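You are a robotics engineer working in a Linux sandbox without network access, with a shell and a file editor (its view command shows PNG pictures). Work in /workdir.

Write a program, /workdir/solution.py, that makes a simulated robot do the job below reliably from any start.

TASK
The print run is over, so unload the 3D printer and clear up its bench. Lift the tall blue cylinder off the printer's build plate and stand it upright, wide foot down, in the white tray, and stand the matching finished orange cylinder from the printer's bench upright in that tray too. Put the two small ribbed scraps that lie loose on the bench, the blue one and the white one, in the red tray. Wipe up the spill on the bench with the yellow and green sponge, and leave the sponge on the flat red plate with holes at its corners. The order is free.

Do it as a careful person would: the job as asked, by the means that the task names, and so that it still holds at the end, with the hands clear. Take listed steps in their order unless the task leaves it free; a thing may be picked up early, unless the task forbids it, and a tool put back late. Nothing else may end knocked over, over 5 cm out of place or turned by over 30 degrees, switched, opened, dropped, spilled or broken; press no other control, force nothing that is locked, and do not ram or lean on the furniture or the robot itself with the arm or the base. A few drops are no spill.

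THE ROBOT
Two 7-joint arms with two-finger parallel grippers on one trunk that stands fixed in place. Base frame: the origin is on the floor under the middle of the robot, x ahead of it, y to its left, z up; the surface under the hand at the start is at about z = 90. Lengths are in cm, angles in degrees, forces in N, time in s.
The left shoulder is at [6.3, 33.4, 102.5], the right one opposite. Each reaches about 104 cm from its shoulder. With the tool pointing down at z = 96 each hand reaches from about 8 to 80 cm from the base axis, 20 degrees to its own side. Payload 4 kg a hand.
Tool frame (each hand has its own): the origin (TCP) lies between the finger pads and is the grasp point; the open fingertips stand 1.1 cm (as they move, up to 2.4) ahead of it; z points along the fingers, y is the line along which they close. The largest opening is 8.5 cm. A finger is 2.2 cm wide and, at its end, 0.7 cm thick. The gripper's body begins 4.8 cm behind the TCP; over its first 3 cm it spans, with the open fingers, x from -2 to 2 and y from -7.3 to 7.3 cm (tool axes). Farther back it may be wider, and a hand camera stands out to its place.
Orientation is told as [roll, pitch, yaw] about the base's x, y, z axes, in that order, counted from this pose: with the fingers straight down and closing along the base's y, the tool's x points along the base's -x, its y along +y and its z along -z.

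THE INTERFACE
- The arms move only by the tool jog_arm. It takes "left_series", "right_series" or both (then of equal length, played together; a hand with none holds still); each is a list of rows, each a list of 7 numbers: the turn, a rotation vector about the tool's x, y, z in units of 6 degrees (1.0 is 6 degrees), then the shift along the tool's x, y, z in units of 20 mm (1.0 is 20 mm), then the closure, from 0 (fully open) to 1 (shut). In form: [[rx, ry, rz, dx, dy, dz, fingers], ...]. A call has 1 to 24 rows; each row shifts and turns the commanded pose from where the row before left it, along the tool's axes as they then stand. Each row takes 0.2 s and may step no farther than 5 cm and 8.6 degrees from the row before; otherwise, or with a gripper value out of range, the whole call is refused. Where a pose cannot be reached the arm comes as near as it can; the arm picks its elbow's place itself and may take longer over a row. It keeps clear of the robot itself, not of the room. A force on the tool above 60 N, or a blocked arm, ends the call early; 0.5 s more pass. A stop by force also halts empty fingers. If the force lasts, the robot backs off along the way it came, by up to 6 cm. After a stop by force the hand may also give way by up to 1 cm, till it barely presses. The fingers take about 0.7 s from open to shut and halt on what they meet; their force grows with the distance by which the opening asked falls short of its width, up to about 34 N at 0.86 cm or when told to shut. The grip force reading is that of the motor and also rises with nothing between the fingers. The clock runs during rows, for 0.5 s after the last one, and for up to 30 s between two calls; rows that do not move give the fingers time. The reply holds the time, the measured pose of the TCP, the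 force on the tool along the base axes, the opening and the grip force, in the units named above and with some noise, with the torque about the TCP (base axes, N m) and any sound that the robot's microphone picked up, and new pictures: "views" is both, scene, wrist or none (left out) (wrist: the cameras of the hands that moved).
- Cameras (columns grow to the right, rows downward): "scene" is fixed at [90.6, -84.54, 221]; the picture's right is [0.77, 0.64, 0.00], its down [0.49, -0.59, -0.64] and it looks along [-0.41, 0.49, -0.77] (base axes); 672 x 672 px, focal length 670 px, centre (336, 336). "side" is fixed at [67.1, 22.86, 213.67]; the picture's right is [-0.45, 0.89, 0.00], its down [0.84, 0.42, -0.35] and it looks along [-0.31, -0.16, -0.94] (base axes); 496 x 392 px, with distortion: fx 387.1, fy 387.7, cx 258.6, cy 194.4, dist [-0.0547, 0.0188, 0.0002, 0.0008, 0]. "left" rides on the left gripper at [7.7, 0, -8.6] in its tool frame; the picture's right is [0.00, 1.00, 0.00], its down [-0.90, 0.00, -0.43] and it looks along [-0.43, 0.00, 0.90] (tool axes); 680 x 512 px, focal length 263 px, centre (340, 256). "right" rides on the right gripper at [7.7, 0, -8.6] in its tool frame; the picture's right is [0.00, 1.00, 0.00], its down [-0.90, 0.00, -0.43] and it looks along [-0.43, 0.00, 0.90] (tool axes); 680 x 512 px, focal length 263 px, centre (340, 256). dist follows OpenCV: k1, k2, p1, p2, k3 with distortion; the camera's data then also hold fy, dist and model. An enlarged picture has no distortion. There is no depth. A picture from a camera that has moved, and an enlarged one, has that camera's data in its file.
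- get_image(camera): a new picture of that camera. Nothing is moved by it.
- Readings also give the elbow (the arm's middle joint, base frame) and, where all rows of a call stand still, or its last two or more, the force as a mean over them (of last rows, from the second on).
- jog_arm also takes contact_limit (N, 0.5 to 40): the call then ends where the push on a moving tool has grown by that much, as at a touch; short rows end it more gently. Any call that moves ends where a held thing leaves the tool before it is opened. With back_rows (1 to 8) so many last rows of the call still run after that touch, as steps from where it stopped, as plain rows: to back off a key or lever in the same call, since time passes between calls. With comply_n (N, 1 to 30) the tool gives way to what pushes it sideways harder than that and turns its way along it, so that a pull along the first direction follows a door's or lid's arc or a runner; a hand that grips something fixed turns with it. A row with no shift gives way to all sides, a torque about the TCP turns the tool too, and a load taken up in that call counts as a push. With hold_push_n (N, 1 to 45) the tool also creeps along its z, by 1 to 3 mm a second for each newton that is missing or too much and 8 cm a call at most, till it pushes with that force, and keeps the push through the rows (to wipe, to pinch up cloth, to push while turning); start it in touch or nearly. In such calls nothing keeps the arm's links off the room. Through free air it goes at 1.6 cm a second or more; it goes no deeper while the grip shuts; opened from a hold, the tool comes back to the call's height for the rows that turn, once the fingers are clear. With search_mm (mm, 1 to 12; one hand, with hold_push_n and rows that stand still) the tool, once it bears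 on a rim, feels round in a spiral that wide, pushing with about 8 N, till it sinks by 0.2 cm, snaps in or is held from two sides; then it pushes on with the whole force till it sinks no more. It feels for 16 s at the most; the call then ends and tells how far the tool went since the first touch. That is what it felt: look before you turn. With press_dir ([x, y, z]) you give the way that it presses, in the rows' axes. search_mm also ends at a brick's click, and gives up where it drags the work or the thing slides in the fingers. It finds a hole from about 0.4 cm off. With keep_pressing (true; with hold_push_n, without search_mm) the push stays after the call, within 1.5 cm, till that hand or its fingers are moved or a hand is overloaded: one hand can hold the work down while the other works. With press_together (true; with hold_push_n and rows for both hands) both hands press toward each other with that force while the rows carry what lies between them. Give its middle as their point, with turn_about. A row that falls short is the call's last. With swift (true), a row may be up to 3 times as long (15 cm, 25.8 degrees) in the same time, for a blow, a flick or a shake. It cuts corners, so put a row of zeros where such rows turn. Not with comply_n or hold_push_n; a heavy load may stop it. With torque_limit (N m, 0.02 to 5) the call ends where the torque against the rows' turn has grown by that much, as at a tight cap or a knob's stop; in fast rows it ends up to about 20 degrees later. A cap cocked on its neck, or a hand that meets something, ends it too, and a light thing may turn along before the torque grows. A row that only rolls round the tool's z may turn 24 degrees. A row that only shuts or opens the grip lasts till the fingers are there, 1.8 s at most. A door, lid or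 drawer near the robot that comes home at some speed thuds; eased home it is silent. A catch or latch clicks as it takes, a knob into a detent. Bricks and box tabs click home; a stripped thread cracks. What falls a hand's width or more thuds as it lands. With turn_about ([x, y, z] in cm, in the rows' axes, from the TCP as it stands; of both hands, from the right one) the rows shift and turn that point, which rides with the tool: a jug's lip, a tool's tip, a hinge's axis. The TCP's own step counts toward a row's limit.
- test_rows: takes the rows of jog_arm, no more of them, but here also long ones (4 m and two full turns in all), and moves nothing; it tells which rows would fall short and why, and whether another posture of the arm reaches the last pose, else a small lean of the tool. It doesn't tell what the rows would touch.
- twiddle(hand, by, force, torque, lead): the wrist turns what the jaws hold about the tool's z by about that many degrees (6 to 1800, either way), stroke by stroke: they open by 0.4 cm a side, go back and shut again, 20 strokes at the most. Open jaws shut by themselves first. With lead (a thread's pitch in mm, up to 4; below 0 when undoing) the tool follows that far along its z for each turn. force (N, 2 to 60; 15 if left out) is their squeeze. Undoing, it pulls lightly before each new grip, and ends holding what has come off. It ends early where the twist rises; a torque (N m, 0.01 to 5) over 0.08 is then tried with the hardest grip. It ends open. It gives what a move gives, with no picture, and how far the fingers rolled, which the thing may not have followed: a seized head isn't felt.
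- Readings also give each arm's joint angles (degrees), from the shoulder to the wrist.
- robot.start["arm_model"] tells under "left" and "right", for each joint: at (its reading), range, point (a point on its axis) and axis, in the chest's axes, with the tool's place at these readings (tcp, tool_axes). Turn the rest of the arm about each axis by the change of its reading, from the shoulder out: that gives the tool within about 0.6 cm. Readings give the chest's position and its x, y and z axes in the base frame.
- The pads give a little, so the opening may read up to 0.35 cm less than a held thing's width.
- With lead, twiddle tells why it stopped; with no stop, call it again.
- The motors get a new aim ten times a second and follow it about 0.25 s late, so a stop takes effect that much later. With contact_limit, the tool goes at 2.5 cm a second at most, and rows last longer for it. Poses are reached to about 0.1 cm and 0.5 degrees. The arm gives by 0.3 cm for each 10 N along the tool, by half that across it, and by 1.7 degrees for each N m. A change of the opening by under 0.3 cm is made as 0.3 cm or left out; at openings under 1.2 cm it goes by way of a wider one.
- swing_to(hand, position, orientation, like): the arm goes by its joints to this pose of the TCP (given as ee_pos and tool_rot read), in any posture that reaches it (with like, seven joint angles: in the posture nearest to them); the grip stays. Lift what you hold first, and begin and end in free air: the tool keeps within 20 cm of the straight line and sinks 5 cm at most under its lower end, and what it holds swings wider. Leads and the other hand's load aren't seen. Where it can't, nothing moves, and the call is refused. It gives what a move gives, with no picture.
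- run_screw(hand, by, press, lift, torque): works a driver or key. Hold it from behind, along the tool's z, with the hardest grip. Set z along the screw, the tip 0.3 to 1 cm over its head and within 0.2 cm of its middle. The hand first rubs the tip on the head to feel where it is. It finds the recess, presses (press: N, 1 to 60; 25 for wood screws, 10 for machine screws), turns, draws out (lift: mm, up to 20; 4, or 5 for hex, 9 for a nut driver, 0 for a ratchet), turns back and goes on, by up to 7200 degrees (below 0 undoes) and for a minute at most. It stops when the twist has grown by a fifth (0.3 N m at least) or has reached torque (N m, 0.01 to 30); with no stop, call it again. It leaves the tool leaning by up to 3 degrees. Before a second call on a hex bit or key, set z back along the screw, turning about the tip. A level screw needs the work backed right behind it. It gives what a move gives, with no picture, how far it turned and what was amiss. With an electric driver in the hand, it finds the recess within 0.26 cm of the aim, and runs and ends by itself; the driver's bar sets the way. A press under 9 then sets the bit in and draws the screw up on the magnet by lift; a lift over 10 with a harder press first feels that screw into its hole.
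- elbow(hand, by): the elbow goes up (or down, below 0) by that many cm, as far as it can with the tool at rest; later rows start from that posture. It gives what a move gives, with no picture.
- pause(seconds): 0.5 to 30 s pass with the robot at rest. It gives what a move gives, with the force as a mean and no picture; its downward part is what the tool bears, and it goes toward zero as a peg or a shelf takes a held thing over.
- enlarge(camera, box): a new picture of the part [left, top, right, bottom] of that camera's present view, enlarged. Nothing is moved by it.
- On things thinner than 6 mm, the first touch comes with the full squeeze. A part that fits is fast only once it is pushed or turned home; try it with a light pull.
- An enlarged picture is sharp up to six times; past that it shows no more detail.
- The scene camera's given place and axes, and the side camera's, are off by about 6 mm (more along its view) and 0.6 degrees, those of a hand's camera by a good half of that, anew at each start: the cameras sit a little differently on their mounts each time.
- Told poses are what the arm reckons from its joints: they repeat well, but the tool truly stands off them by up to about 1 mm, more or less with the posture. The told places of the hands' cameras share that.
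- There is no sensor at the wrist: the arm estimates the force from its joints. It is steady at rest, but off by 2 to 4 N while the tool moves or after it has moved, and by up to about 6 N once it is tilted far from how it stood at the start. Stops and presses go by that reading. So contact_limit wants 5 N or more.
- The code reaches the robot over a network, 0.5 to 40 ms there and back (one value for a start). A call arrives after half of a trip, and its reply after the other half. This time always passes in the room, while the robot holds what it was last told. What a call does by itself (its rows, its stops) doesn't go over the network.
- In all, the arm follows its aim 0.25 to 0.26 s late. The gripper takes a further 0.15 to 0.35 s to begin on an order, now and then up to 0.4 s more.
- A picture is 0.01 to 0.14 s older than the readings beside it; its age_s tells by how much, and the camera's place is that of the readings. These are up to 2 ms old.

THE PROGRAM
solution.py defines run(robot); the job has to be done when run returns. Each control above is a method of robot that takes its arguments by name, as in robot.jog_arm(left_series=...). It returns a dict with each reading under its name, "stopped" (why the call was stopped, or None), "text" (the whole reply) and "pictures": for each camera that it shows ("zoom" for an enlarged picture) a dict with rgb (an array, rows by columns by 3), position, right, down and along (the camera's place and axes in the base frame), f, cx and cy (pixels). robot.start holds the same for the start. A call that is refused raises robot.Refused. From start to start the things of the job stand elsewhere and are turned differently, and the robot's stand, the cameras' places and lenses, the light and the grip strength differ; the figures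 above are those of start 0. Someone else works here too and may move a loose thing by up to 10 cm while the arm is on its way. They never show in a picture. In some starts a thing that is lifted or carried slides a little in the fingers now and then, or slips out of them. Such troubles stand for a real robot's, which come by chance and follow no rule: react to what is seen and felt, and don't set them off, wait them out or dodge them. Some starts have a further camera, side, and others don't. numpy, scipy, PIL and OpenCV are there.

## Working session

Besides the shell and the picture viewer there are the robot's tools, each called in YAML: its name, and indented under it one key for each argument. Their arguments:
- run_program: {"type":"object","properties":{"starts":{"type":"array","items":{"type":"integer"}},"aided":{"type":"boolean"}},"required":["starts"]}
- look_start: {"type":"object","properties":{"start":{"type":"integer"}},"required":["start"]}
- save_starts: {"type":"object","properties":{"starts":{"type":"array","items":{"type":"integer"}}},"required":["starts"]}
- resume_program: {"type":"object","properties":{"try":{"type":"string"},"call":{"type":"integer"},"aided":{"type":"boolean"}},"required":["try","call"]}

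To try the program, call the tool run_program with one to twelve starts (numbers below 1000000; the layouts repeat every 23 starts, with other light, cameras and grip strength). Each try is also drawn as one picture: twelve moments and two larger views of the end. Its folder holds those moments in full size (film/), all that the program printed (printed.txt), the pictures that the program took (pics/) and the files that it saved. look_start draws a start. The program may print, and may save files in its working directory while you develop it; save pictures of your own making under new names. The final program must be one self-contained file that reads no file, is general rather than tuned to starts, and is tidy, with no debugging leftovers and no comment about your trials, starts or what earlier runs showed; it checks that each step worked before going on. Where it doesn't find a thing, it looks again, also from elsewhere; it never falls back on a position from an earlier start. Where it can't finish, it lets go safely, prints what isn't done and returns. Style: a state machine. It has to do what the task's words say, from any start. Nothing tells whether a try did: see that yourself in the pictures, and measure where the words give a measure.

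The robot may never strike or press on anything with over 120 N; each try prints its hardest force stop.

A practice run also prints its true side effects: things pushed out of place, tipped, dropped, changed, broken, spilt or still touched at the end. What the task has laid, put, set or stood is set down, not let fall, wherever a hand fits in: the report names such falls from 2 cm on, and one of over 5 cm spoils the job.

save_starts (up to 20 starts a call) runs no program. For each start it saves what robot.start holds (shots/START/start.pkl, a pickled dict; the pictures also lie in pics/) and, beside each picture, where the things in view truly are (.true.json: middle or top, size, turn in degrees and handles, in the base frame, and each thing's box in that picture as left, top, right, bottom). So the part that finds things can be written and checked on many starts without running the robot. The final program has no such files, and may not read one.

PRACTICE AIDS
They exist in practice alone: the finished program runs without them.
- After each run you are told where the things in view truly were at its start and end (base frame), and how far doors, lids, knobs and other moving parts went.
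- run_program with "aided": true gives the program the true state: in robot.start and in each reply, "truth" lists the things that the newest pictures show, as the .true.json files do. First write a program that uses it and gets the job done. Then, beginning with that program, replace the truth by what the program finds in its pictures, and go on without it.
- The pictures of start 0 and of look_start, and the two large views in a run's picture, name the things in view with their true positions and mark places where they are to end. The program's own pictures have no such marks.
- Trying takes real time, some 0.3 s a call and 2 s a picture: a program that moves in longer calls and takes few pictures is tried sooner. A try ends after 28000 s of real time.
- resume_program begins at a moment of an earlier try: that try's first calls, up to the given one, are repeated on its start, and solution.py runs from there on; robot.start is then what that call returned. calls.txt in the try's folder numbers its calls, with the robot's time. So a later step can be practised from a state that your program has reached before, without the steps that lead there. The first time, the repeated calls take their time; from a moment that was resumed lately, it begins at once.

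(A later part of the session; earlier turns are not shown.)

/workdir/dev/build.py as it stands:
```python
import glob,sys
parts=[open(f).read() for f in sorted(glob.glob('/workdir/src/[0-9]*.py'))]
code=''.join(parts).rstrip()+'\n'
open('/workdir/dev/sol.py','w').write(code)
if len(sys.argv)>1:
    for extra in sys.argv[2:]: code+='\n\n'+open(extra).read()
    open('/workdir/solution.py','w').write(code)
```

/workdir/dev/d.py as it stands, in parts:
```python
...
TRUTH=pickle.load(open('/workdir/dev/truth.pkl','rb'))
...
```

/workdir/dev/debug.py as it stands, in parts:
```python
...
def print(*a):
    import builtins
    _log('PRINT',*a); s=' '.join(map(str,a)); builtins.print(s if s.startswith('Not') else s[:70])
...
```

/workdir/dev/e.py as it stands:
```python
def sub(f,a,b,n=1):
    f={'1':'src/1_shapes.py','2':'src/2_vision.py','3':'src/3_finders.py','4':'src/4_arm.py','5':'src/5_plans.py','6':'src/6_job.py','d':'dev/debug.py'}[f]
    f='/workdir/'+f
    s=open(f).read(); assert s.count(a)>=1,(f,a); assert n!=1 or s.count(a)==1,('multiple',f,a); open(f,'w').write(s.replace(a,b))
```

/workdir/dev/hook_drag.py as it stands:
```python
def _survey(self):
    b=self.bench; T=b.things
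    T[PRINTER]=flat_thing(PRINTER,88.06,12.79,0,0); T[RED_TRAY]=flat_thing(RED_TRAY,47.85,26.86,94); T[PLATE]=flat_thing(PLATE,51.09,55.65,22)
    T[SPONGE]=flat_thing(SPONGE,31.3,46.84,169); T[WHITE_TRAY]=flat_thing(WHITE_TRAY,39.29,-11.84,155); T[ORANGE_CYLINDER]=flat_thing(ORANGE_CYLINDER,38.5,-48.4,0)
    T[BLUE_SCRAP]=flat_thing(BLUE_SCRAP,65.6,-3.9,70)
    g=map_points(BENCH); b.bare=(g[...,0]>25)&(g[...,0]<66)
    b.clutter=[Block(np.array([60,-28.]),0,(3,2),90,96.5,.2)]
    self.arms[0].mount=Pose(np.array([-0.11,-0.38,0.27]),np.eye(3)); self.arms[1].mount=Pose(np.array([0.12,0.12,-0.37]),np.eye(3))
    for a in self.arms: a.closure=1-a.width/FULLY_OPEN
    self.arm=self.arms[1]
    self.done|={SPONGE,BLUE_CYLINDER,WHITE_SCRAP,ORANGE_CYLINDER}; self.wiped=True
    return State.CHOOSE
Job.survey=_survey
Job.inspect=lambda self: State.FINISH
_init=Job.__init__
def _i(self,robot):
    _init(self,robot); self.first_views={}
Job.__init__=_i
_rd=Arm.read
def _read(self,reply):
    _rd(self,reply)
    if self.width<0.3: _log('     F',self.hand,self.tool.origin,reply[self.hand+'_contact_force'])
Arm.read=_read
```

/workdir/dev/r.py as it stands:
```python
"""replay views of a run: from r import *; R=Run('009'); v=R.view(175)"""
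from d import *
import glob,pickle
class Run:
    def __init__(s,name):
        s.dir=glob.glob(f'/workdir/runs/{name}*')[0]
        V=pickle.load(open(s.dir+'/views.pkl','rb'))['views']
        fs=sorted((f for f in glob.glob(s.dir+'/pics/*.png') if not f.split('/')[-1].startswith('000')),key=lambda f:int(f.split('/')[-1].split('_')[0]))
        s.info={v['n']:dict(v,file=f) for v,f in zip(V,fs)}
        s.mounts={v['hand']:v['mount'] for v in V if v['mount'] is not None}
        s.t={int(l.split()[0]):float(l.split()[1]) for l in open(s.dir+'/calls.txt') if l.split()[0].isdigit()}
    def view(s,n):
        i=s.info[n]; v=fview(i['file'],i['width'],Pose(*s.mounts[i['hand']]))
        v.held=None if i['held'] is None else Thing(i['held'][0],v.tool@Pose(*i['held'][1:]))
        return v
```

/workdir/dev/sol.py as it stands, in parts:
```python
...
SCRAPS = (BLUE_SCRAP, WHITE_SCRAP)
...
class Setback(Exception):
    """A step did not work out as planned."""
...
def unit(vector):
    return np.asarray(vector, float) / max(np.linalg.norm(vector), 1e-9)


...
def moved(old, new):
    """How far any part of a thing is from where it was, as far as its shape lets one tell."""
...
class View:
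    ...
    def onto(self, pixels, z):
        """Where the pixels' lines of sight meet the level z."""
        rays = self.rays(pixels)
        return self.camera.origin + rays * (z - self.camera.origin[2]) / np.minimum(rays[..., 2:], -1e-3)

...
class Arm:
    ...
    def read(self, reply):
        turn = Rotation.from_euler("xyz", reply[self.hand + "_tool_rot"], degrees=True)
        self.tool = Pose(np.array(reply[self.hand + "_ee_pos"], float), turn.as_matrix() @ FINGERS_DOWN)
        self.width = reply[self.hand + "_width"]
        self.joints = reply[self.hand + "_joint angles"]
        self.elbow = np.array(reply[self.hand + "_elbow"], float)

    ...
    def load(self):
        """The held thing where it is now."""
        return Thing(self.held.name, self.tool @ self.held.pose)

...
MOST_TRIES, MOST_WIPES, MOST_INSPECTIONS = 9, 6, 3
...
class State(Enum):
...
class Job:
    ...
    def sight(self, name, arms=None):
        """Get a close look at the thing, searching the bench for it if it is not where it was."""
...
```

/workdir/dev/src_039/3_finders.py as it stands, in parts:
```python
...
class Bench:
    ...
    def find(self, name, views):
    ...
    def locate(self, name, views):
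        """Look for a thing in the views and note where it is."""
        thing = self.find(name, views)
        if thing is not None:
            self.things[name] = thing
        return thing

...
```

```bash
cd /workdir && cut -c1-170 runs/041*/log.txt
```

```text
== CHOOSE None call 0 cpu 0
== FIND blue scrap call 0 cpu 0
!! SETBACK the move was refused: -0.0011764705882353343 is not a number from 0 to 1
PRINT find (blue scrap): the move was refused: -0.0011764705882353343 is not a number from 0 to 1
== RECOVER blue scrap call 2 cpu 0
== CHOOSE blue scrap call 4 cpu 0
== FIND blue scrap call 4 cpu 0
!! SETBACK the move was refused: -0.0011764705882353343 is not a number from 0 to 1
PRINT find (blue scrap): the move was refused: -0.0011764705882353343 is not a number from 0 to 1
== RECOVER blue scrap call 6 cpu 0
== CHOOSE blue scrap call 8 cpu 0
== FIND blue scrap call 8 cpu 0
!! SETBACK the move was refused: -0.0011764705882353343 is not a number from 0 to 1
PRINT find (blue scrap): the move was refused: -0.0011764705882353343 is not a number from 0 to 1
== RECOVER blue scrap call 10 cpu 0
== CHOOSE blue scrap call 12 cpu 0
== FIND blue scrap call 12 cpu 0
!! SETBACK the move was refused: -0.0011764705882353343 is not a number from 0 to 1
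PRINT find (blue scrap): the move was refused: -0.0011764705882353343 is not a number from 0 to 1
== RECOVER blue scrap call 14 cpu 0
== CHOOSE blue scrap call 16 cpu 0
== FIND blue scrap call 16 cpu 0
!! SETBACK the move was refused: -0.0011764705882353343 is not a number from 0 to 1
PRINT find (blue scrap): the move was refused: -0.0011764705882353343 is not a number from 0 to 1
== RECOVER blue scrap call 18 cpu 1
== CHOOSE blue scrap call 20 cpu 1
== FIND blue scrap call 20 cpu 1
!! SETBACK the move was refused: -0.0011764705882353343 is not a number from 0 to 1
PRINT find (blue scrap): the move was refused: -0.0011764705882353343 is not a number from 0 to 1
== RECOVER blue scrap call 22 cpu 1
== CHOOSE blue scrap call 24 cpu 1
== FIND blue scrap call 24 cpu 1
!! SETBACK the move was refused: -0.0011764705882353343 is not a number from 0 to 1
PRINT find (blue scrap): the move was refused: -0.0011764705882353343 is not a number from 0 to 1
== RECOVER blue scrap call 26 cpu 1
== CHOOSE blue scrap call 28 cpu 1
== FIND blue scrap call 28 cpu 1
!! SETBACK the move was refused: -0.0011764705882353343 is not a number from 0 to 1
PRINT find (blue scrap): the move was refused: -0.0011764705882353343 is not a number from 0 to 1
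== RECOVER blue scrap call 30 cpu 1
== CHOOSE blue scrap call 32 cpu 1
== FIND blue scrap call 32 cpu 1
!! SETBACK the move was refused: -0.0011764705882353343 is not a number from 0 to 1
PRINT find (blue scrap): the move was refused: -0.0011764705882353343 is not a number from 0 to 1
== RECOVER blue scrap call 34 cpu 1
== CHOOSE blue scrap call 36 cpu 1
== FINISH blue scrap call 36 cpu 1
!! SETBACK the move was refused: -0.0011764705882353343 is not a number from 0 to 1
PRINT finish (blue scrap): the move was refused: -0.0011764705882353343 is not a number from 0 to 1
PRINT Not done: the blue scrap is not in the red tray.
```

```bash
cd /workdir && sed -i 's|a.closure=1-a.width/FULLY_OPEN|a.closure=max(0.,1-a.width/FULLY_OPEN)|' dev/hook_drag.py && python3 dev/build.py x dev/debug.py dev/hook_drag.py
```

```text
(no output)
```

resume_program:
  try: "039_start314"
  call: 65

```text
start 314: the program ran to its end; ended at 223 s after 65 calls; force stops 0; side effects: sponge was laid on the spill, not wiped over it; picture: runs/042_start314/film.png
truly, at the start (base frame, cm): blue cylinder middle [88.3, 12.7, 106.1], turned -92.0 degrees; finished parts tray top [39.5, -11.8, 90.3], turned 155.0 degrees; printed cylinder middle [38.6, -48.5, 96.8], turned -79.0 degrees; support scrap middle [65.6, -4.1, 90.5], turned -101.0 degrees; scrap tray middle [48.0, 27.0, 91.7], turned 94.0 degrees; support scrap middle [53.5, -37.9, 90.5], turned 53.0 degrees; sponge middle [31.3, 46.9, 91.6]; printed base plate middle [51.0, 55.7, 90.9], turned 22.0 degrees; open glue pot middle [57.0, 43.5, 90.9], turned -90.0 degrees; memory stick middle [60.0, -29.2, 93.0], turned -90.0 degrees; memory stick middle [60.0, -25.8, 93.0], turned -90.0 degrees; support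 scrap middle [51.1, 31.3, 90.9], turned -156.0 degrees; stick rack middle [60.0, -27.5, 90.7], turned -90.0 degrees; sanding block middle [60.5, 69.0, 91.5], turned -32.0 degrees; printer purge button middle [66.9, -18.5, 105.2], slid to -0.0 (shut 0.0, open 0.2); support scrap middle [44.2, 26.2, 90.9], turned 158.0 degrees
truly, at the end (base frame, cm): blue cylinder middle [88.3, 12.7, 106.1], turned -92.0 degrees; finished parts tray top [39.5, -11.8, 90.3], turned 155.0 degrees; printed cylinder middle [38.6, -48.5, 96.8], turned -79.0 degrees; support scrap middle [46.7, 29.6, 90.9], turned -9.0 degrees; scrap tray middle [48.0, 27.0, 91.7], turned 94.0 degrees; support scrap middle [49.2, 25.7, 90.9], turned 100.0 degrees; sponge middle [31.3, 46.9, 91.6]; printed base plate middle [51.0, 55.7, 90.9], turned 22.0 degrees
truly, parts that move: printer purge button slides from 0 (shut) to 2 (open) mm: -0 at the start, -0 to -0 on the way, -0 at the end; printer print button slides from 0 (shut) to 2 (open) mm: -0 at the start, -0 to -0 on the way, -0 at the end; printer home button slides from 0 (shut) to 2 (open) mm: -0 at the start, -0 to -0 on the way, -0 at the end; printer unload button slides from 0 (shut) to 2 (open) mm: -0 at the start, -0 to -0 on the way, -0 at the end; printer heat button slides from 0 (shut) to 2 (open) mm: -0 at the start, -0 to -0 on the way, -0 at the end; printer bed out button slides from 0 (shut) to 2 (open) mm: -0 at the start, -0 to -0 on the way, -0 at the end; printer load button slides from 0 (shut) to 2 (open) mm: -0 at the start, -0 to -0 on the way, -0 at the end; printer power switch turns from -12 (shut) to 12 (open) degrees: 12 at the start, 12 to 12 on the way, 12 at the end
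grip (blue scrap): the fingers closed to 0.0 cm
The job is done.
```

```bash
cd /workdir && cut -c1-170 runs/042*/log.txt | head -80
```

```text
== CHOOSE None call 0 cpu 0
== FIND blue scrap call 0 cpu 0
 look 003_left [45, 27, 117, 190, 0, 0] w 8.51 j [30, 11, 28, 73, -5, 97, -3]
  find red tray [48.01 27.28 90.  ] yaw 94 | [(0.94)]
  clutter now [([20.0, 62.0], [10.0, 4.0]), ([20.0, -5.0], [8.0, 4.0])]
  litter [([44.2, 26.4], [1.2, 1.5]), ([49.2, 26.0], [1.5, 1.2]), ([51.1, 31.4], [1.2, 0.9])]
 look 006_left [57, -4, 108, 221, 15, 0] w 8.51 j [51, 38, 26, 49, -8, 83, -32]
  find blue scrap [65.67 -3.87 90.  ] yaw 90 area 4.0 | [[((2.8), ([66., -4.]), 4.0)]]
== REACH blue scrap call 6 cpu 1
== DRAW_OUT blue scrap call 6 cpu 3
     F right [ 22.93 -58.01 124.04] [-0.8, -2.4, -1.5]
  fingers 0 0.0 z 124.04
     F right [63.5  -4.3  98.15] [0.3, -2.3, 0.3]
     F right [63.48 -4.39 93.82] [0.9, -1.6, 1.4]
     F right [63.52 -4.34 92.89] [0.8, -1.0, 4.8]
  feel left 0.3 [63.52 -4.34 92.89]
     F right [56.63 -4.4  92.03] [4.0, -3.3, 4.0]
     F right [56.47 -4.38 96.65] [0.9, -3.2, -0.1]
== FIND blue scrap call 15 cpu 5
     F right [ 26.83 -52.05 120.95] [-0.8, -0.4, -1.0]
     F right [ 23.08 -58.02 124.09] [-0.7, 0.4, -0.4]
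     F right [ 23.1  -58.   124.07] [-0.9, -0.8, -0.4]
  UNTWIST right [-5, 0, 51, 71, 0, 110, 39] [ 23.1  -58.   124.07]
 look 022_left [45, 26, 117, 211, 0, 0] w 8.51 j [43, 13, 45, 73, -9, 98, -20]
  find red tray [48.01 27.28 90.  ] yaw 94 | [(0.94)]
  clutter now []
  litter [([44.2, 26.5], [1.3, 1.5]), ([49.2, 25.9], [1.2, 1.6]), ([51.0, 31.5], [1.1, 0.9])]
 look 025_left [51, -1, 108, 200, 14, -5] w 8.51 j [58, 25, 30, 72, -10, 71, -10]
  find blue scrap [63.35 -3.67 90.  ] yaw 70 area 4.1 | [[((3.1), ([63., -4.]), 4.1)]]
  clutter now [([24.0, -30.0], [2.0, 3.0])]
== REACH blue scrap call 25 cpu 5
  fingers 4.52 4.51 z 108.34
  grasp left [62.47 -3.99 92.84 61.41 18.79  6.84] open 4.52 room 0.99 4.7s
== GRIP blue scrap call 28 cpu 10
 look 029_left [60, -5, 99, 64, 19, 7] w 4.51 j [44, 44, 2, 53, 17, 74, 114]
  find blue scrap [63.16 -4.01 90.  ] yaw 84 area 4.9 | [[((3.3), ([63., -4.]), 4.9)]]
  feel left 0.07 [62.34 -4.29 92.82]
     F left [62.36 -4.36 93.05] [-0.2, 2.2, 4.1]
  fingers 0 0.0 z 93.05
!! SETBACK the fingers closed to 0.0 cm
PRINT grip (blue scrap): the fingers closed to 0.0 cm
== RECOVER blue scrap call 32 cpu 10
     F right [ 23.1  -58.01 124.08] [-0.3, -1.5, -1.0]
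     F left [62.36 -4.36 93.05] [-0.2, 2.2, 4.0]
     F left [62.36 -4.36 93.05] [-0.1, 2.0, 4.4]
  fingers 0.5 0.61 z 92.92
== CHOOSE blue scrap call 37 cpu 10
== FIND blue scrap call 37 cpu 10
 look 040_left [50, 30, 117, 65, 0, 0] w 0.61 j [10, 18, 10, 63, -3, 99, 119]
  find red tray [47.95 26.93 90.  ] yaw 94 | [(0.94)]
  litter [([51.1, 31.2], [1.4, 0.9]), ([49.1, 25.6], [1.2, 1.6]), ([44.2, 26.1], [1.2, 1.6])]
 look 043_left [59, 3, 109, 90, 17, -10] w 0.61 j [33, 28, 7, 66, -4, 67, 93]
  find blue scrap [63.97 -3.5  90.  ] yaw 90 area 4.1 | [[((3.0), ([64., -3.]), 4.1)]]
== REACH blue scrap call 43 cpu 10
  fingers 4.56 4.61 z 108.91
  grasp left [63.45 -3.4  92.84 26.65 19.7  -3.47] open 4.56 room 1.22 4.9s
== GRIP blue scrap call 46 cpu 15
 look 047_left [61, -3, 99, 28, 20, -3] w 4.61 j [35, 38, -4, 66, 14, 60, 147]
  find blue scrap [63.57 -3.44 90.  ] yaw 93 area 4.5 | [[((3.5), ([64., -3.]), 4.5)]]
  feel left 0.11 [62.95 -3.37 92.83]
  fingers 0 1.79 z 92.85
== CARRY blue scrap call 52 cpu 15
  place ([46.6, 29.5, 93.9, 85.6, 0.0, 0.0], 0.65, 2.1) 0.8s
 look 056_left [47, 30, 98, 86, 0, 0] w 1.79 j [16, 17, 16, 99, -5, 64, 100]
  find red tray [47.96 26.93 90.  ] yaw 94 | [(0.93)]
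== SET_DOWN blue scrap call 56 cpu 16
  feel left 0.04 [46.61 29.52 95.11]
  feel left 0.09 [46.56 29.5  93.88]
  fingers 2.99 2.96 z 93.88
== CHECK blue scrap call 60 cpu 16
 look 063_left [47, 33, 110, 81, 0, 0] w 2.96 j [14, 13, 18, 81, -4, 86, 104]
  find blue scrap [46.7  29.6  90.38] yaw 170 area 3.6 | [[((2.8), ([47., 30.]), 3.6)]]
  litter [([51.0, 31.4], [1.3, 1.0]), ([49.1, 25.6], [1.2, 1.6]), ([44.2, 26.1], [1.2, 1.5])]
== CHOOSE blue scrap call 63 cpu 17
== FINISH blue scrap call 63 cpu 17
PRINT The job is done.
```

```bash
cd /workdir && grep -n "def scrap_like" -A 75 src/3_finders.py
```

```text
250:def scrap_like(name, views, bench, pale):
251-    """All pale or all blue patches of a scrap's size, each as (mark, scrap)."""
252-    marked = []
253-    for view in views:
254-        mask = white_patches(view, bench) if pale else blue_patches(view)
255-        accounted = grow(view.silhouette([part for thing in bench.known(*PARTS) if thing.name != name
256-                                          for part in thing.parts()]), 4)
257-        for pixels in blobs(mask, 15):
258-            floor = bench.floor_at(view.onto(pixels.mean(0), BENCH + 0.5), name)
259-            outline = view.onto(cv2.convexHull(pixels)[:, 0], floor + 0.5)
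260-            (x, y), sides, yaw = cv2.minAreaRect(outline[:, :2].astype(np.float32))
261-            scrap = flat_thing(name, x, y, yaw + 90 * (sides[1] > sides[0]), floor)
262-            scrap.outline = outline
263-            fits = (0.7 if pale else 1.0) < area(outline) < 9 and max(sides) < 4.6
264-            on_bench = bench.in_work_area(scrap.middle) and x > bench.front_edge + 0.5
265-            if not (fits and on_bench and view.sees(grown_outline(outline, 0.3)).all()):
266-                continue
267-            patch = cv2.fillPoly(np.zeros(view.shape, np.uint8), [pixels], 1) > 0
268-            scale = view.scale(scrap.middle)
269-            around = grow(patch, min(1.3 * scale, 30)) & ~grow(patch, min(0.4 * scale, 10))
270-            plain, plain_or_shaded = (
271-                (((view.saturation < tint) & (view.value > light) & ~mask) | accounted)[around & view.clear].mean()
272-                for tint, light in ((0.2, 0.5), (0.3, 0.25)))
273-            alone = plain > 0.9 or (bench.fell_near(scrap) and plain > 0.65 and plain_or_shaded > 0.985)
274-            solid = patch.sum() > 0.75 * area(cv2.convexHull(pixels)[:, 0])
275-            if not pale or (alone and solid and is_ribbed_plastic(view, patch, scrap, sorted(sides), bench)):
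276-                marked.append((np.log(scale) + plain - 1.5 * abs(np.log(area(outline) / 4.8)), scrap))
277-    return marked
278-
279-
280-def is_ribbed_plastic(view, patch, scrap, sides, bench):
281-    """Whether a pale patch has a scrap's tint, ribs and shape; a scrap that was dropped may stand on edge."""
282-    beside = [block for block in bench.clutter if block.distance(scrap.middle) > 0]
283-    if hidden_share(view.camera.origin, scrap.middle[None], beside) > 0:
284-        return False
285-    red, green, _ = view.rgb[patch].mean(0)
286-    white = (view.saturation[patch] < 0.27).mean() > 0.8 and (red < green + 0.01 or scrap.pose.origin[2] > BENCH)
287-    flat = area(scrap.outline) > 2.2 and sides[0] > 1.3
288-    on_edge = bench.fell_near(scrap) and sides[0] > 0.45 and 1.5 < sides[1] < 3.2
289-    beyond_doubt = flat and all(tray.depth_in(scrap.middle) < -1.5 for tray in bench.known(WHITE_TRAY))
290-    fine_detail = np.abs(view.grey - blur(view.grey, max(1.2, 0.15 * view.scale(scrap.middle))))
291-    ribs = view.grey[patch].std() if beyond_doubt else fine_detail[patch].mean()
292-    return white and (flat or on_edge) and ribs > 0.04 * view.grey[patch].mean()
293-
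294-
295-def find_spill(views, bench):
296-    """A smooth amber patch that lies flat on the bench."""
297-    marked = []
298-    for view in views:
299-        for pixels in blobs(view.colour("amber"), 60):
300-            outline = view.onto(cv2.convexHull(pixels)[:, 0], BENCH)
301-            core = cv2.erode(cv2.fillPoly(np.zeros(view.shape, np.uint8), [pixels], 1), disc(3)) > 0
302-            if not (core.any() and bench.in_work_area(outline).all() and view.sees(grown_outline(outline, 0.5)).all()):
303-                continue
304-            hue, saturation, value = (np.median(channel[core]) for channel in (view.hue, view.saturation, view.value))
305-            grain = np.median(np.abs(blur(view.grey, 1) - blur(view.grey, 3))[core]) / value
306-            oddness = 2 * abs(np.log(max(area(outline), 1) / SPILL_AREA)) + 40 * grain
307-            if 25 < hue < 39 and 0.3 < saturation < 0.68 and value > 0.65 and oddness < 1.35:
308-                spill = flat_thing(SPILL, *outline.mean(0)[:2])
309-                spill.outline = outline
310-                marked.append((0.3 * np.log(view.scale(spill.middle)) - oddness, spill))
311-    return max(marked, key=lambda pair: pair[0], default=(0, None))[1]
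312-
313-
314-def find_printer(views):
315-    """The printer shows by its green button, with an orange one beside it and a red one beyond and below."""
316-    marked = []
317-    for view in views:
318-        for pixels in blobs(view.colour("green"), 20):
319-            button = view.onto(cv2.convexHull(pixels)[:, 0], PRINT_BUTTON[2]).mean(0)
320-            for _ in range(3):
321-                rays = view.rays(cv2.convexHull(pixels)[:, 0])
322-                face = view.camera.origin + rays * (button[0] - view.camera.origin[0]) / np.maximum(rays[:, :1], 1e-3)
323-                button = view.onto(view.project((face.min(0) + face.max(0)) / 2), PRINT_BUTTON[2])
324-            _, width, height = np.ptp(face, axis=0)
325-            if not (1.9 < width < 3.6 and 1.2 < height < 3.2 and view.sees(face).all()):
```

```bash
cd /workdir/dev && cat > t21.py <<'E'
from r import *
import re,os
rows=[]
for d in sorted(glob.glob('/workdir/runs/0[23]*')):
    nm=os.path.basename(d); k=int(nm[:3])
    if k<28 or k in (34,35,36,37) or not os.path.exists(d+'/views.pkl'): continue
    lay=int(re.search(r'start(\d+)',nm).group(1))%23
    L=open(d+'/log.txt').read().split('\n')
    if not L[0].startswith('== SURVEY'): continue
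    try: R=Run(nm)
    except Exception as e: continue
    st=None; touched=set()
    for l in L:
        if l.startswith('=='):
            st=l.split()[1]; who=' '.join(l.split()[2:4])
            if st in('CARRY','RECOVER','DRAW_OUT'): touched.add(who)
        m=re.match(r' look (\d+)_',l)
        if m: n=int(m.group(1))
        m=re.match(r'  find (\w+ scrap) \[\s*(\S+)\s+(\S+)\s+(\S+)\s*\] yaw (\S+) area (\S+)',l)
        if m and st in('FIND','GRIP') and m.group(1) not in touched and n in R.info:
            p=np.array([float(m.group(2)),float(m.group(3))]); T=np.array(TRUTH[lay][m.group(1)]['centre'][:2])
            if np.linalg.norm(p-T)>1.2: continue
            i=R.info[n]; J=json.load(open(i['file'][:-4]+'.json')); c=np.array(J['position'])
            s=unit(T-c[:2]); tan=np.linalg.norm(T-c[:2])/(c[2]-90.4); e=p-T
            rows.append((st,m.group(1),nm,tan,c[2]-90,e@s,e@[-s[1],s[0]],float(m.group(6))))
for st in('FIND','GRIP'):
  for nme in SCRAPS:
    for lo,hi in((0,.25),(.25,.45),(.45,.7),(.7,1.),(1.,3)):
        a=np.array([r[3:] for r in rows if r[0]==st and r[1]==nme and lo<=r[3]<hi])
        if len(a): print(st,nme,lo,hi,len(a),'mean',a.mean(0),'sd',a.std(0)[2:4])
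E
python3 t21.py
```

```text
FIND blue scrap 0 0.25 45 mean [ 0.13 28.62 -0.06 -0.02  3.96] sd [0.13 0.1 ]
FIND blue scrap 0.25 0.45 4 mean [ 0.4  26.91 -0.16  0.03  4.22] sd [0.12 0.1 ]
FIND blue scrap 0.45 0.7 14 mean [ 0.49 26.1  -0.23 -0.03  4.26] sd [0.08 0.1 ]
FIND blue scrap 0.7 1.0 3 mean [ 0.9  21.48 -0.08 -0.15  5.4 ] sd [0.03 0.03]
FIND white scrap 0 0.25 62 mean [ 0.14 28.57 -0.13  0.03  4.68] sd [0.1  0.08]
FIND white scrap 0.25 0.45 4 mean [ 0.4  26.78 -0.13  0.07  4.42] sd [0.11 0.12]
GRIP blue scrap 0 0.25 3 mean [ 0.07 20.13 -0.11 -0.12  4.07] sd [0.09 0.03]
GRIP blue scrap 0.25 0.45 36 mean [ 0.43 18.23 -0.18 -0.02  4.26] sd [0.08 0.08]
GRIP blue scrap 0.45 0.7 8 mean [ 0.62 16.96 -0.24  0.04  4.44] sd [0.07 0.05]
GRIP blue scrap 0.7 1.0 8 mean [ 0.88 14.99 -0.16 -0.01  4.91] sd [0.08 0.08]
GRIP blue scrap 1.0 3 4 mean [ 1.27 12.41 -0.41  0.08  4.9 ] sd [0.06 0.04]
GRIP white scrap 0 0.25 2 mean [ 0.24 19.29 -0.04 -0.03  4.4 ] sd [0.02 0.05]
GRIP white scrap 0.25 0.45 59 mean [ 0.44 18.2  -0.15 -0.01  5.03] sd [0.06 0.06]
GRIP white scrap 0.45 0.7 4 mean [ 0.51 17.81 -0.29 -0.02  5.  ] sd [0.05 0.1 ]
GRIP white scrap 0.7 1.0 1 mean [ 0.92 14.91 -0.17 -0.14  5.3 ] sd [0. 0.]
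```

```bash
cd /workdir/dev && cat > t22.py <<'E'
from d import *
import re,os
E=[]
for d in sorted(glob.glob('/workdir/runs/0[23]*')):
    nm=os.path.basename(d); k=int(nm[:3])
    if k<28 or k in (34,35,36,37) or not os.path.exists(d+'/log.txt'): continue
    lay=int(re.search(r'start(\d+)',nm).group(1))%23
    m=re.findall(r'find printer \[\s*(\S+)\s+(\S+)',open(d+'/log.txt').read())
    if m: E.append(np.array(m[-1],float)-TRUTH[lay]['blue cylinder']['centre'][:2])
E=np.array(E); print(len(E),E.mean(0),E.std(0),E.min(0),E.max(0))
E
python3 t22.py; python3 - <<'E'
from e import sub
sub('3',"outline = view.onto(cv2.convexHull(pixels)[:, 0], floor + 0.5)\n            (x, y), sides","outline = view.onto(cv2.convexHull(pixels)[:, 0], floor + 0.25)\n            (x, y), sides")
E
grep -n "outline" ../src/6_job.py ../src/5_plans.py | head -20; head -30 t8.py
```

```text
68 [-0.19 -0.02] [0.14 0.1 ] [-0.58 -0.27] [0.14 0.28]
../src/6_job.py:155:        stain = points_within(grown_outline(spill.outline, 0.7), 0.7)
../src/6_job.py:158:        view = self.look_at([arm], spill.outline, max(22, 3 * np.ptp(spill.outline, axis=0).max()))
../src/6_job.py:255:            view = self.look_at(self.arms, spill.outline, LOOK_FROM[SPILL])
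../src/5_plans.py:10:        return thing.outline
../src/5_plans.py:45:        across = (scrap.outline - scrap.pose.origin) @ closing
"""replay all close scrap finds of recorded runs"""
from r import *
from k import bench_of
import re
from multiprocessing import Pool
def one(d):
    name=d.split('/')[-1]; lay=int(name.split('start')[1])%23; R=Run(name); out=[]; n=None; st=''
    for l in open(d+'/log.txt'):
        if l.startswith('=='): st=l.split()[1]
        m=re.match(r' look (\d+)_',l)
        if m: n=int(m[1])
        m=re.match(r'  find (\w+ scrap) (None|\[.*?\])',l)
        if m and st!='SURVEY':
            old=None if m[2]=='None' else np.array(m[2][1:-1].split(),float)
            b=bench_of(lay); del b.things[BLUE_SCRAP],b.things[WHITE_SCRAP]
            t=find_scrap(m[1],[R.view(n)],b)
            out.append((name,n,st,m[1],old,None if t is None else t.pose.origin,t and area(t.outline)))
    return out
if __name__=='__main__':
    ds=sorted(d for p in sys.argv[1:] for d in glob.glob(f'/workdir/runs/{p}*'))
    res=[r for o in Pool(6).map(one,ds) for r in o]; e=[]
    for name,n,st,w,old,new,a in res:
        if old is None or new is None or np.linalg.norm((old-new)[:2])>0.25: print(name,n,st,w,old,new,a and round(a,1))
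        else: e.append(np.linalg.norm((old-new)[:2]))
    print(len(res),np.mean(e))
```

```bash
cd /workdir/dev && python3 - <<'E'
from e import sub
sub('1',"PRINT_BUTTON = np.array([-21.4, -24.8, 105.2])","PRINT_BUTTON = np.array([-21.55, -24.8, 105.2])")
sub('6','''        seen = self.bench.locate(goal.name, [view])
        if seen is None and not self.sight(goal.name, [arm]):
            raise Setback(f"the {goal.name} is nowhere to be seen")
        if seen is None or moved(goal, seen) > 1.2:
            self.tries[self.name] += 0.5
            return State.CARRY
        return State.SET_DOWN
''','''        seen = self.bench.find(goal.name, [view])
        if goal is self.rechecked and (seen is None or moved(goal, seen) < 3.0):
            return State.SET_DOWN
        if seen is not None:
            self.bench.things[goal.name] = seen
            if moved(goal, seen) < 1.2:
                return State.SET_DOWN
        elif self.sight(goal.name, [arm]):
            self.rechecked = self.bench.things[goal.name]
        else:
            raise Setback(f"the {goal.name} is nowhere to be seen")
        self.tries[self.name] += 0.5
        return State.CARRY
''')
sub('6','''        self.wiped = False

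    def run''','''        self.wiped, self.rechecked = False, None

    def run''')
E
cd ..; python3 dev/pic.py 039_start318 -k 0.9 -n 2 202 205 220 226; grep -n "def find_white_tray" -B2 -A 62 src/3_finders.py
```

```text
149-
150-
151:def find_white_tray(views, bench):
152-    """The white tray shows by its rim, a pale line between shadows; where it last stood, one corner will do."""
153-    height = SIZE[WHITE_TRAY][2]
154-    grid = map_points(BENCH + height)
155-    pale = [np.minimum(view.grey, 1.5) * (view.saturation < 0.25) for view in views]
156-    ridges, seen = np.zeros(grid.shape[:2], np.float32), np.zeros(grid.shape[:2], np.float32)
157-    for view, image in zip(views, pale):
158-        flat, clear = view.sample(image, grid), view.sees(grid)
159-        ridge = cv2.morphologyEx(flat, cv2.MORPH_TOPHAT, disc(2)) * (flat > 0.6)
160-        ridges += np.minimum(ridge, 0.15) * clear
161-        seen += clear
162-    ridges = blur(ridges / np.maximum(seen, 1), 0.8) * bench.in_work_area(grid)
163-    peaks = []
164-    for yaw in range(0, 180, 4):
165-        kernel = np.zeros((61, 61), np.float32)
166-        corners = lattice((-1, 1), (-1, 1), [0])[[0, 1, 3, 2]] * (np.array(SIZE[WHITE_TRAY]) - TRAY_RIM) / 2
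167-        sixteenths = np.round((corners @ spin(yaw).T)[:, 1::-1] * 32 + 480).astype(np.int32)
168-        cv2.polylines(kernel, [sixteenths], True, 1.0, shift=4)
169-        response = cv2.filter2D(ridges, -1, kernel / kernel.sum(), borderType=cv2.BORDER_CONSTANT)
170-        row, column = np.unravel_index(response.argmax(), response.shape)
171-        peaks.append((response.max(), MAP_X[row], MAP_Y[column], yaw / 10))
172-    bands = np.array([rim_points(inset) for inset in (-0.3, TRAY_RIM / 2, TRAY_RIM + 0.3)])
173-
174-    def ridge_along_rim(q, steps):
175-        points = flat_thing(WHITE_TRAY, q[0], q[1], 10 * q[2]).pose.outward(bands).reshape(3, -1, 3)
176-        total = count = 0
177-        for view, image, clear in steps:
178-            outer, rim, inner = view.sample(image, points)
179-            weight = (view.sample(clear, points).min(0) > 0.99) * view.scale(points[1])
180-            total, count = total + weight * np.clip(2 * rim - outer - inner, -0.3, 0.6), count + weight
181-        return total.reshape(4, -1), count.reshape(4, -1)
182-
183-    layers = [(view, image.astype(np.float32), view.clear.astype(np.float32)) for view, image in zip(views, pale)]
184-    guesses = [(max(peaks)[1:], 0.5, 3, 0.7)]
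185-    guesses += [((*last.pose.origin[:2], last.yaw / 10), 0.3, 2, 0.87) for last in bench.known(WHITE_TRAY)]
186-    for start, least_seen, least_sides, least_fit in guesses:
187-        q = optimise(lambda q: ridge_along_rim(q, layers)[0].sum(), np.array(start), (0.3, 0.3, 0.15))
188-        total, count = ridge_along_rim(q, layers)
189-        in_sight, on_rim = count > 0, total > 0.06 * count
190-        sides = on_rim.sum(1) >= 4
191-        cornered = sides.sum() >= least_sides and sides[:2].any() and sides[2:].any()
192-        if cornered and in_sight.mean() >= least_seen and on_rim.sum() >= least_fit * in_sight.sum():
193-            return flat_thing(WHITE_TRAY, q[0], q[1], 10 * q[2])
194-    return None
195-
196-
197-def grown_outline(outline, by):
198-    spokes = outline - outline.mean(0)
199-    return outline + by * spokes / np.maximum(np.linalg.norm(spokes, axis=1, keepdims=True), 1e-6)
200-
201-
202-def local_ground(image, size):
203-    """The median of an image, with values from 0 to 1, over a window around each pixel."""
204-    coarse = np.clip(image * 255, 0, 255).astype(np.uint8)
205-    return cv2.medianBlur(coarse, int(np.clip(size, 15, 151)) | 1).astype(np.float32) / 255
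206-
207-
208-def tray_floor(view, tray, inset):
209-    """The pixels that show the tray's floor, short of a strip along the walls."""
210-    length, width, height = SIZE[tray.name]
211-    corners = lattice((-1, 1), (-1, 1), [0]) * (length / 2 - inset, width / 2 - inset, 0)
212-    mouth = lattice((-1, 1), (-1, 1), [1]) * (length / 2 - TRAY_RIM, width / 2 - TRAY_RIM, height)
213-    return view.silhouette([tray.pose.outward(corners + 0.8 * UP)]) & view.silhouette([tray.pose.outward(mouth)])
```

View /tmp/a.png

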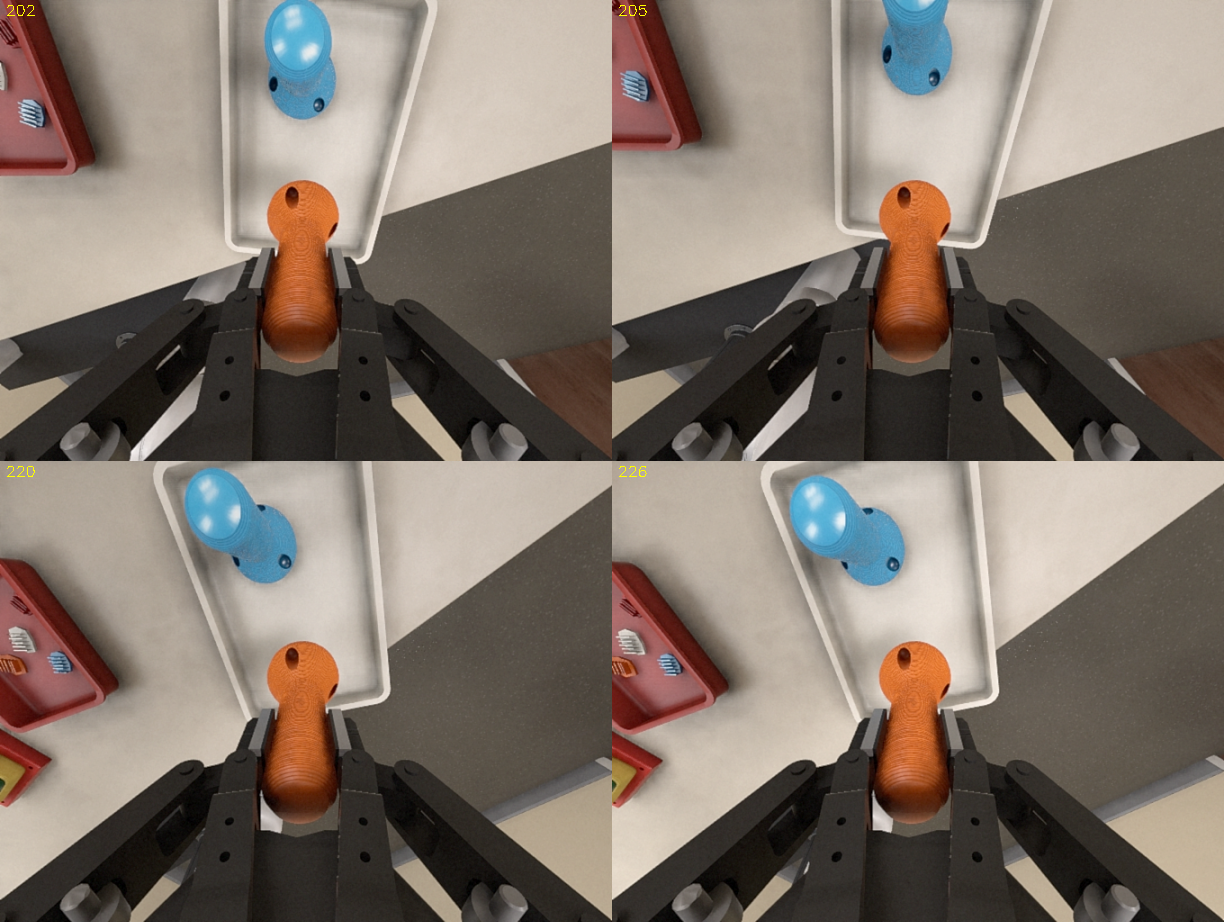

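```bash
cd /workdir && sed -i 's/flat_thing(PRINTER,88.06,12.79,0,0)/flat_thing(PRINTER,88.2,12.79,0,0)/; s/for a in self.arms: a.closure=max(0.,1-a.width\/FULLY_OPEN)/for a in self.arms: a.closure=float(np.clip(1-a.width\/FULLY_OPEN,0,1))/' dev/hook_drag.py && python3 dev/build.py x dev/debug.py dev/hook_drag.py
```

```text
(no output)
```

resume_program:
  try: "039_start314"
  call: 87

```text
start 314: the program ran to its end; ended at 353 s after 100 calls; force stops 0; side effects: sponge was laid on the spill, not wiped over it; picture: runs/043_start314/film.png
truly, at the start (base frame, cm): blue cylinder middle [88.3, 12.7, 106.1], turned -92.0 degrees; finished parts tray top [39.5, -11.8, 90.3], turned 155.0 degrees; printed cylinder middle [38.6, -48.5, 96.8], turned -79.0 degrees; support scrap middle [65.6, -4.1, 90.5], turned -101.0 degrees; scrap tray middle [48.0, 27.0, 91.7], turned 94.0 degrees; support scrap middle [53.5, -37.9, 90.5], turned 53.0 degrees; sponge middle [31.3, 46.9, 91.6]; printed base plate middle [51.0, 55.7, 90.9], turned 22.0 degrees; open glue pot middle [57.0, 43.5, 90.9], turned -90.0 degrees; memory stick middle [60.0, -29.2, 93.0], turned -90.0 degrees; memory stick middle [60.0, -25.8, 93.0], turned -90.0 degrees; support scrap middle [51.1, 31.3, 90.9], turned -156.0 degrees; stick rack middle [60.0, -27.5, 90.7], turned -90.0 degrees; sanding block middle [60.5, 69.0, 91.5], turned -32.0 degrees; printer purge button middle [66.9, -18.5, 105.2], slid to -0.0 (shut 0.0, open 0.2); support scrap middle [44.2, 26.2, 90.9], turned 158.0 degrees
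truly, at the end (base frame, cm): blue cylinder middle [88.3, 12.7, 106.1], turned -92.0 degrees; finished parts tray top [39.5, -11.8, 90.3], turned 155.0 degrees; printed cylinder middle [38.6, -48.5, 96.8], turned -79.0 degrees; support scrap middle [46.6, 30.7, 90.9], turned -101.0 degrees; scrap tray middle [48.0, 27.0, 91.7], turned 94.0 degrees; support scrap middle [49.2, 25.7, 90.9], turned 100.0 degrees; sponge middle [31.3, 46.9, 91.6]; printed base plate middle [51.0, 55.7, 90.9], turned 22.0 degrees
truly, parts that move: printer purge button slides from 0 (shut) to 2 (open) mm: -0 at the start, -0 to -0 on the way, -0 at the end; printer power switch turns from -12 (shut) to 12 (open) degrees: 12 at the start, 12 to 12 on the way, 12 at the end; printer load button slides from 0 (shut) to 2 (open) mm: -0 at the start, -0 to -0 on the way, -0 at the end; printer print button slides from 0 (shut) to 2 (open) mm: -0 at the start, -0 to -0 on the way, -0 at the end; printer heat button slides from 0 (shut) to 2 (open) mm: -0 at the start, -0 to -0 on the way, -0 at the end; cable chain slides from 0 (shut) to 52 (open) mm: 0 at the start, 0 to 0 on the way, 0 at the end; printer gantry slides from 0 (shut) to 162 (open) mm: 0 at the start, 0 to 0 on the way, 0 at the end; print head slides from 0 (shut) to 100 (open) mm: 0 at the start, 0 to 0 on the way, 0 at the end
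The job is done.
```

```bash
cd /workdir && cut -c1-170 runs/043*/log.txt | grep -v -E "litter|clutter|red tray" | head -80
```

```text
     F right [ 23.05 -58.1  123.84] [-0.1, -2.5, -0.5]
== CHOOSE None call 0 cpu 0
== FIND blue scrap call 0 cpu 0
 look 003_left [45, 25, 117, 232, 0, 0] w 8.51 j [45, 14, 46, 72, -10, 98, -41]
 look 006_left [57, -4, 108, 221, 15, 0] w 8.51 j [54, 39, 33, 50, -12, 83, -30]
  find blue scrap [66.29 -3.77 90.  ] yaw 90 area 4.1 | [[((2.6), ([66., -4.]), 4.1)]]
== REACH blue scrap call 6 cpu 1
== DRAW_OUT blue scrap call 6 cpu 3
  UNTWIST left [-8, -1, 48, 72, 0, 108, -40] [ 23.05  57.92 123.6 ]
  fingers 0 0.0 z 123.84
     F right [64.3  -4.19 98.29] [0.1, -2.0, -0.7]
     F right [64.06 -4.26 93.83] [0.3, -2.3, 0.2]
     F right [64.18 -4.31 92.8 ] [0.4, -1.9, 3.9]
  feel left 0.22 [64.18 -4.31 92.8 ]
     F right [57.36 -4.37 92.  ] [5.5, -2.3, 7.5]
     F right [57.15 -4.31 96.43] [-0.2, -2.5, -0.3]
== FIND blue scrap call 15 cpu 5
     F right [ 25.68 -53.81 122.14] [-0.5, -1.5, -0.7]
     F right [ 23.   -58.01 123.97] [-0.9, 0.0, -1.4]
 look 021_left [45, 26, 117, 211, 0, 0] w 8.51 j [20, 11, 14, 72, -3, 97, -27]
 look 024_left [51, -1, 108, 200, 14, -5] w 8.51 j [41, 24, 2, 70, 4, 71, -20]
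  find blue scrap [66.28 -3.66 90.  ] yaw 77 area 4.3 | [[((2.8), ([66., -4.]), 4.3)]]
 look 027_left [59, -6, 109, 71, 33, 12] w 8.51 j [45, 40, -14, 52, 43, 81, 101]
  find blue scrap [66.17 -3.82 90.  ] yaw 96 area 5.0 | [[((2.7), ([66., -4.]), 5.0)]]
== REACH blue scrap call 27 cpu 6
== DRAW_OUT blue scrap call 27 cpu 7
  fingers 0 0.0 z 123.97
     F right [ 34.62 -41.17 115.4 ] [-1.7, -3.6, -2.3]
     F right [ 46.   -24.43 107.06] [-0.8, -2.6, -0.5]
     F right [57.53 -7.59 98.51] [-0.6, -2.3, -0.9]
     F right [60.3  -3.37 96.4 ] [-0.5, -1.6, 0.7]
     F right [64.04 -4.36 93.81] [-1.5, 0.2, -0.3]
     F right [64.08 -4.32 92.81] [-1.0, -0.5, 3.3]
  feel left 0.23 [64.08 -4.32 92.81]
     F right [57.3  -4.37 92.01] [4.7, -1.6, 6.6]
     F right [53.32 -3.36 94.75] [0.0, -2.0, -1.4]
== FIND blue scrap call 39 cpu 10
     F right [ 37.16 -32.79 123.93] [1.0, -0.2, -2.3]
     F right [ 23.04 -57.99 124.17] [-2.6, 0.8, -0.3]
 look 045_left [50, 30, 117, 64, 0, 0] w 8.51 j [9, 17, 8, 64, -2, 99, 119]
 look 048_left [58, 4, 109, 66, 13, -15] w 8.51 j [24, 26, -1, 68, -8, 68, 116]
  find blue scrap [65.77 -3.83 90.  ] yaw 89 area 4.2 | [[((2.7), ([66., -4.]), 4.2)]]
 look 051_left [57, -4, 108, 221, 15, 0] w 8.51 j [54, 38, 33, 50, -13, 83, -29]
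  find blue scrap [65.92 -3.58 90.  ] yaw 90 area 3.9 | [[((2.6), ([66., -4.]), 3.9)]]
== REACH blue scrap call 51 cpu 11
== DRAW_OUT blue scrap call 51 cpu 13
  UNTWIST left [-7, 0, 49, 72, 0, 109, -39] [ 23.    57.98 123.76]
  fingers 0 0.0 z 124.17
     F right [ 34.07 -41.69 115.97] [-1.3, -2.0, 0.2]
     F right [ 44.92 -25.39 107.75] [-1.2, -2.0, -0.9]
     F right [55.97 -9.25 99.4 ] [-1.3, -1.3, -0.2]
     F right [60.04 -3.13 96.37] [0.0, -3.1, 0.4]
     F right [63.76 -4.13 93.75] [-1.1, -3.2, -0.3]
     F right [63.77 -4.06 92.9 ] [0.1, -2.2, 4.0]
  feel left 0.31 [63.77 -4.06 92.9 ]
     F right [57.04 -4.1  92.77] [3.1, -0.8, 8.1]
     F right [53.18 -3.16 95.61] [1.0, -2.7, -2.0]
== FIND blue scrap call 63 cpu 15
     F right [ 37.05 -32.54 124.09] [-0.4, -1.9, -0.9]
     F right [ 22.97 -57.89 124.11] [-1.1, -0.2, -0.6]
     F right [ 23.01 -57.86 124.09] [-1.4, -1.0, 0.9]
  UNTWIST right [-2, -1, 53, 71, 1, 109, 33] [ 23.01 -57.86 124.09]
 look 070_left [45, 26, 117, 211, 0, 0] w 8.51 j [21, 11, 15, 72, -3, 97, -27]
 look 073_left [51, -1, 108, 200, 14, -5] w 8.51 j [42, 24, 4, 71, 4, 71, -19]
  find blue scrap [58.71 -3.96 90.  ] yaw 70 area 4.1 | [[((3.0), ([59., -4.]), 4.1)]]
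== REACH blue scrap call 73 cpu 15
  fingers 4.0 4.0 z 124.1
  grasp right [ 58.71  -3.96  92.64 220.65   0.     0.  ] open 4.0 room 1.14 5.4s
== GRIP blue scrap call 78 cpu 21
 look 079_right [58, -4, 99, 221, 0, 0] w 4.0 j [33, 43, 11, 52, -7, 85, 45]
  find blue scrap [58.82 -4.08 90.  ] yaw 70 area 4.0 | [[((3.4), ([59., -4.]), 4.0)]]
  feel left 0.11 [58.84 -4.05 92.75]
  fingers 0 1.41 z 92.7
== CARRY blue scrap call 84 cpu 21
  place ([46.3, 29.7, 93.6, 207.9, 5.2, 29.5], 0.81, 1.9) 0.2s
 look 088_right [46, 30, 98, 208, 5, 29] w 1.41 j [53, 46, 2, 58, -20, 51, 38]
== SET_DOWN blue scrap call 88 cpu 21
  feel left 0.05 [46.25 29.73 94.85]
  feel left 0.05 [46.22 29.73 93.57]
  fingers 2.61 2.64 z 93.58
```

```bash
cd /workdir/dev && python3 - <<'E'
from e import sub
sub('5',"abs(roll) / 16 + 3 * offset ** 2)","abs(roll) / 16 + 8 * offset ** 2)")
sub('6',"self.tries[State.DRAW_OUT] < 3","self.tries[State.DRAW_OUT] < MOST_DRAWS")
sub('6',"MOST_TRIES, MOST_WIPES, MOST_INSPECTIONS = 9, 6, 3","MOST_TRIES, MOST_DRAWS, MOST_WIPES, MOST_INSPECTIONS = 9, 5, 6, 3")
sub('6',"0.35 - 0.2 * self.tries[State.DRAW_OUT]","max(0.25 - 0.15 * self.tries[State.DRAW_OUT], -0.2)")
E
cd .. && python3 dev/build.py x dev/debug.py && awk 'length>120{print FILENAME": "FNR": "length}' src/*.py; cat dev/s.py
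```

```text
"""short digest of run logs"""
import sys,glob,re
for d in sorted(glob.glob(f'/workdir/runs/{sys.argv[1]}*')):
    L=open(d+'/log.txt').read().split('\n'); st=''
    print('#',d.split('/')[-1],[l for l in L if l.startswith('==')][-1][-20:],'looks',sum(l.startswith(' look') for l in L))
    seen=set()
    for l in L:
        if l.startswith('=='): st=l[3:].split(' cpu')[0]
        if re.search(r'SETBACK|ELBOW|UNTWIST|MOVED|test:|route .*None|clean False|place False|find .* None',l) and not ('SURVEY' in st and 'blue cyl' in l):
            k=re.sub(r'[-\d.]+','',st+l)
            if k not in seen: print('  ',st,'|',l.strip()[:int(sys.argv[2]) if sys.argv[2:] else 110])
            seen.add(k)
```

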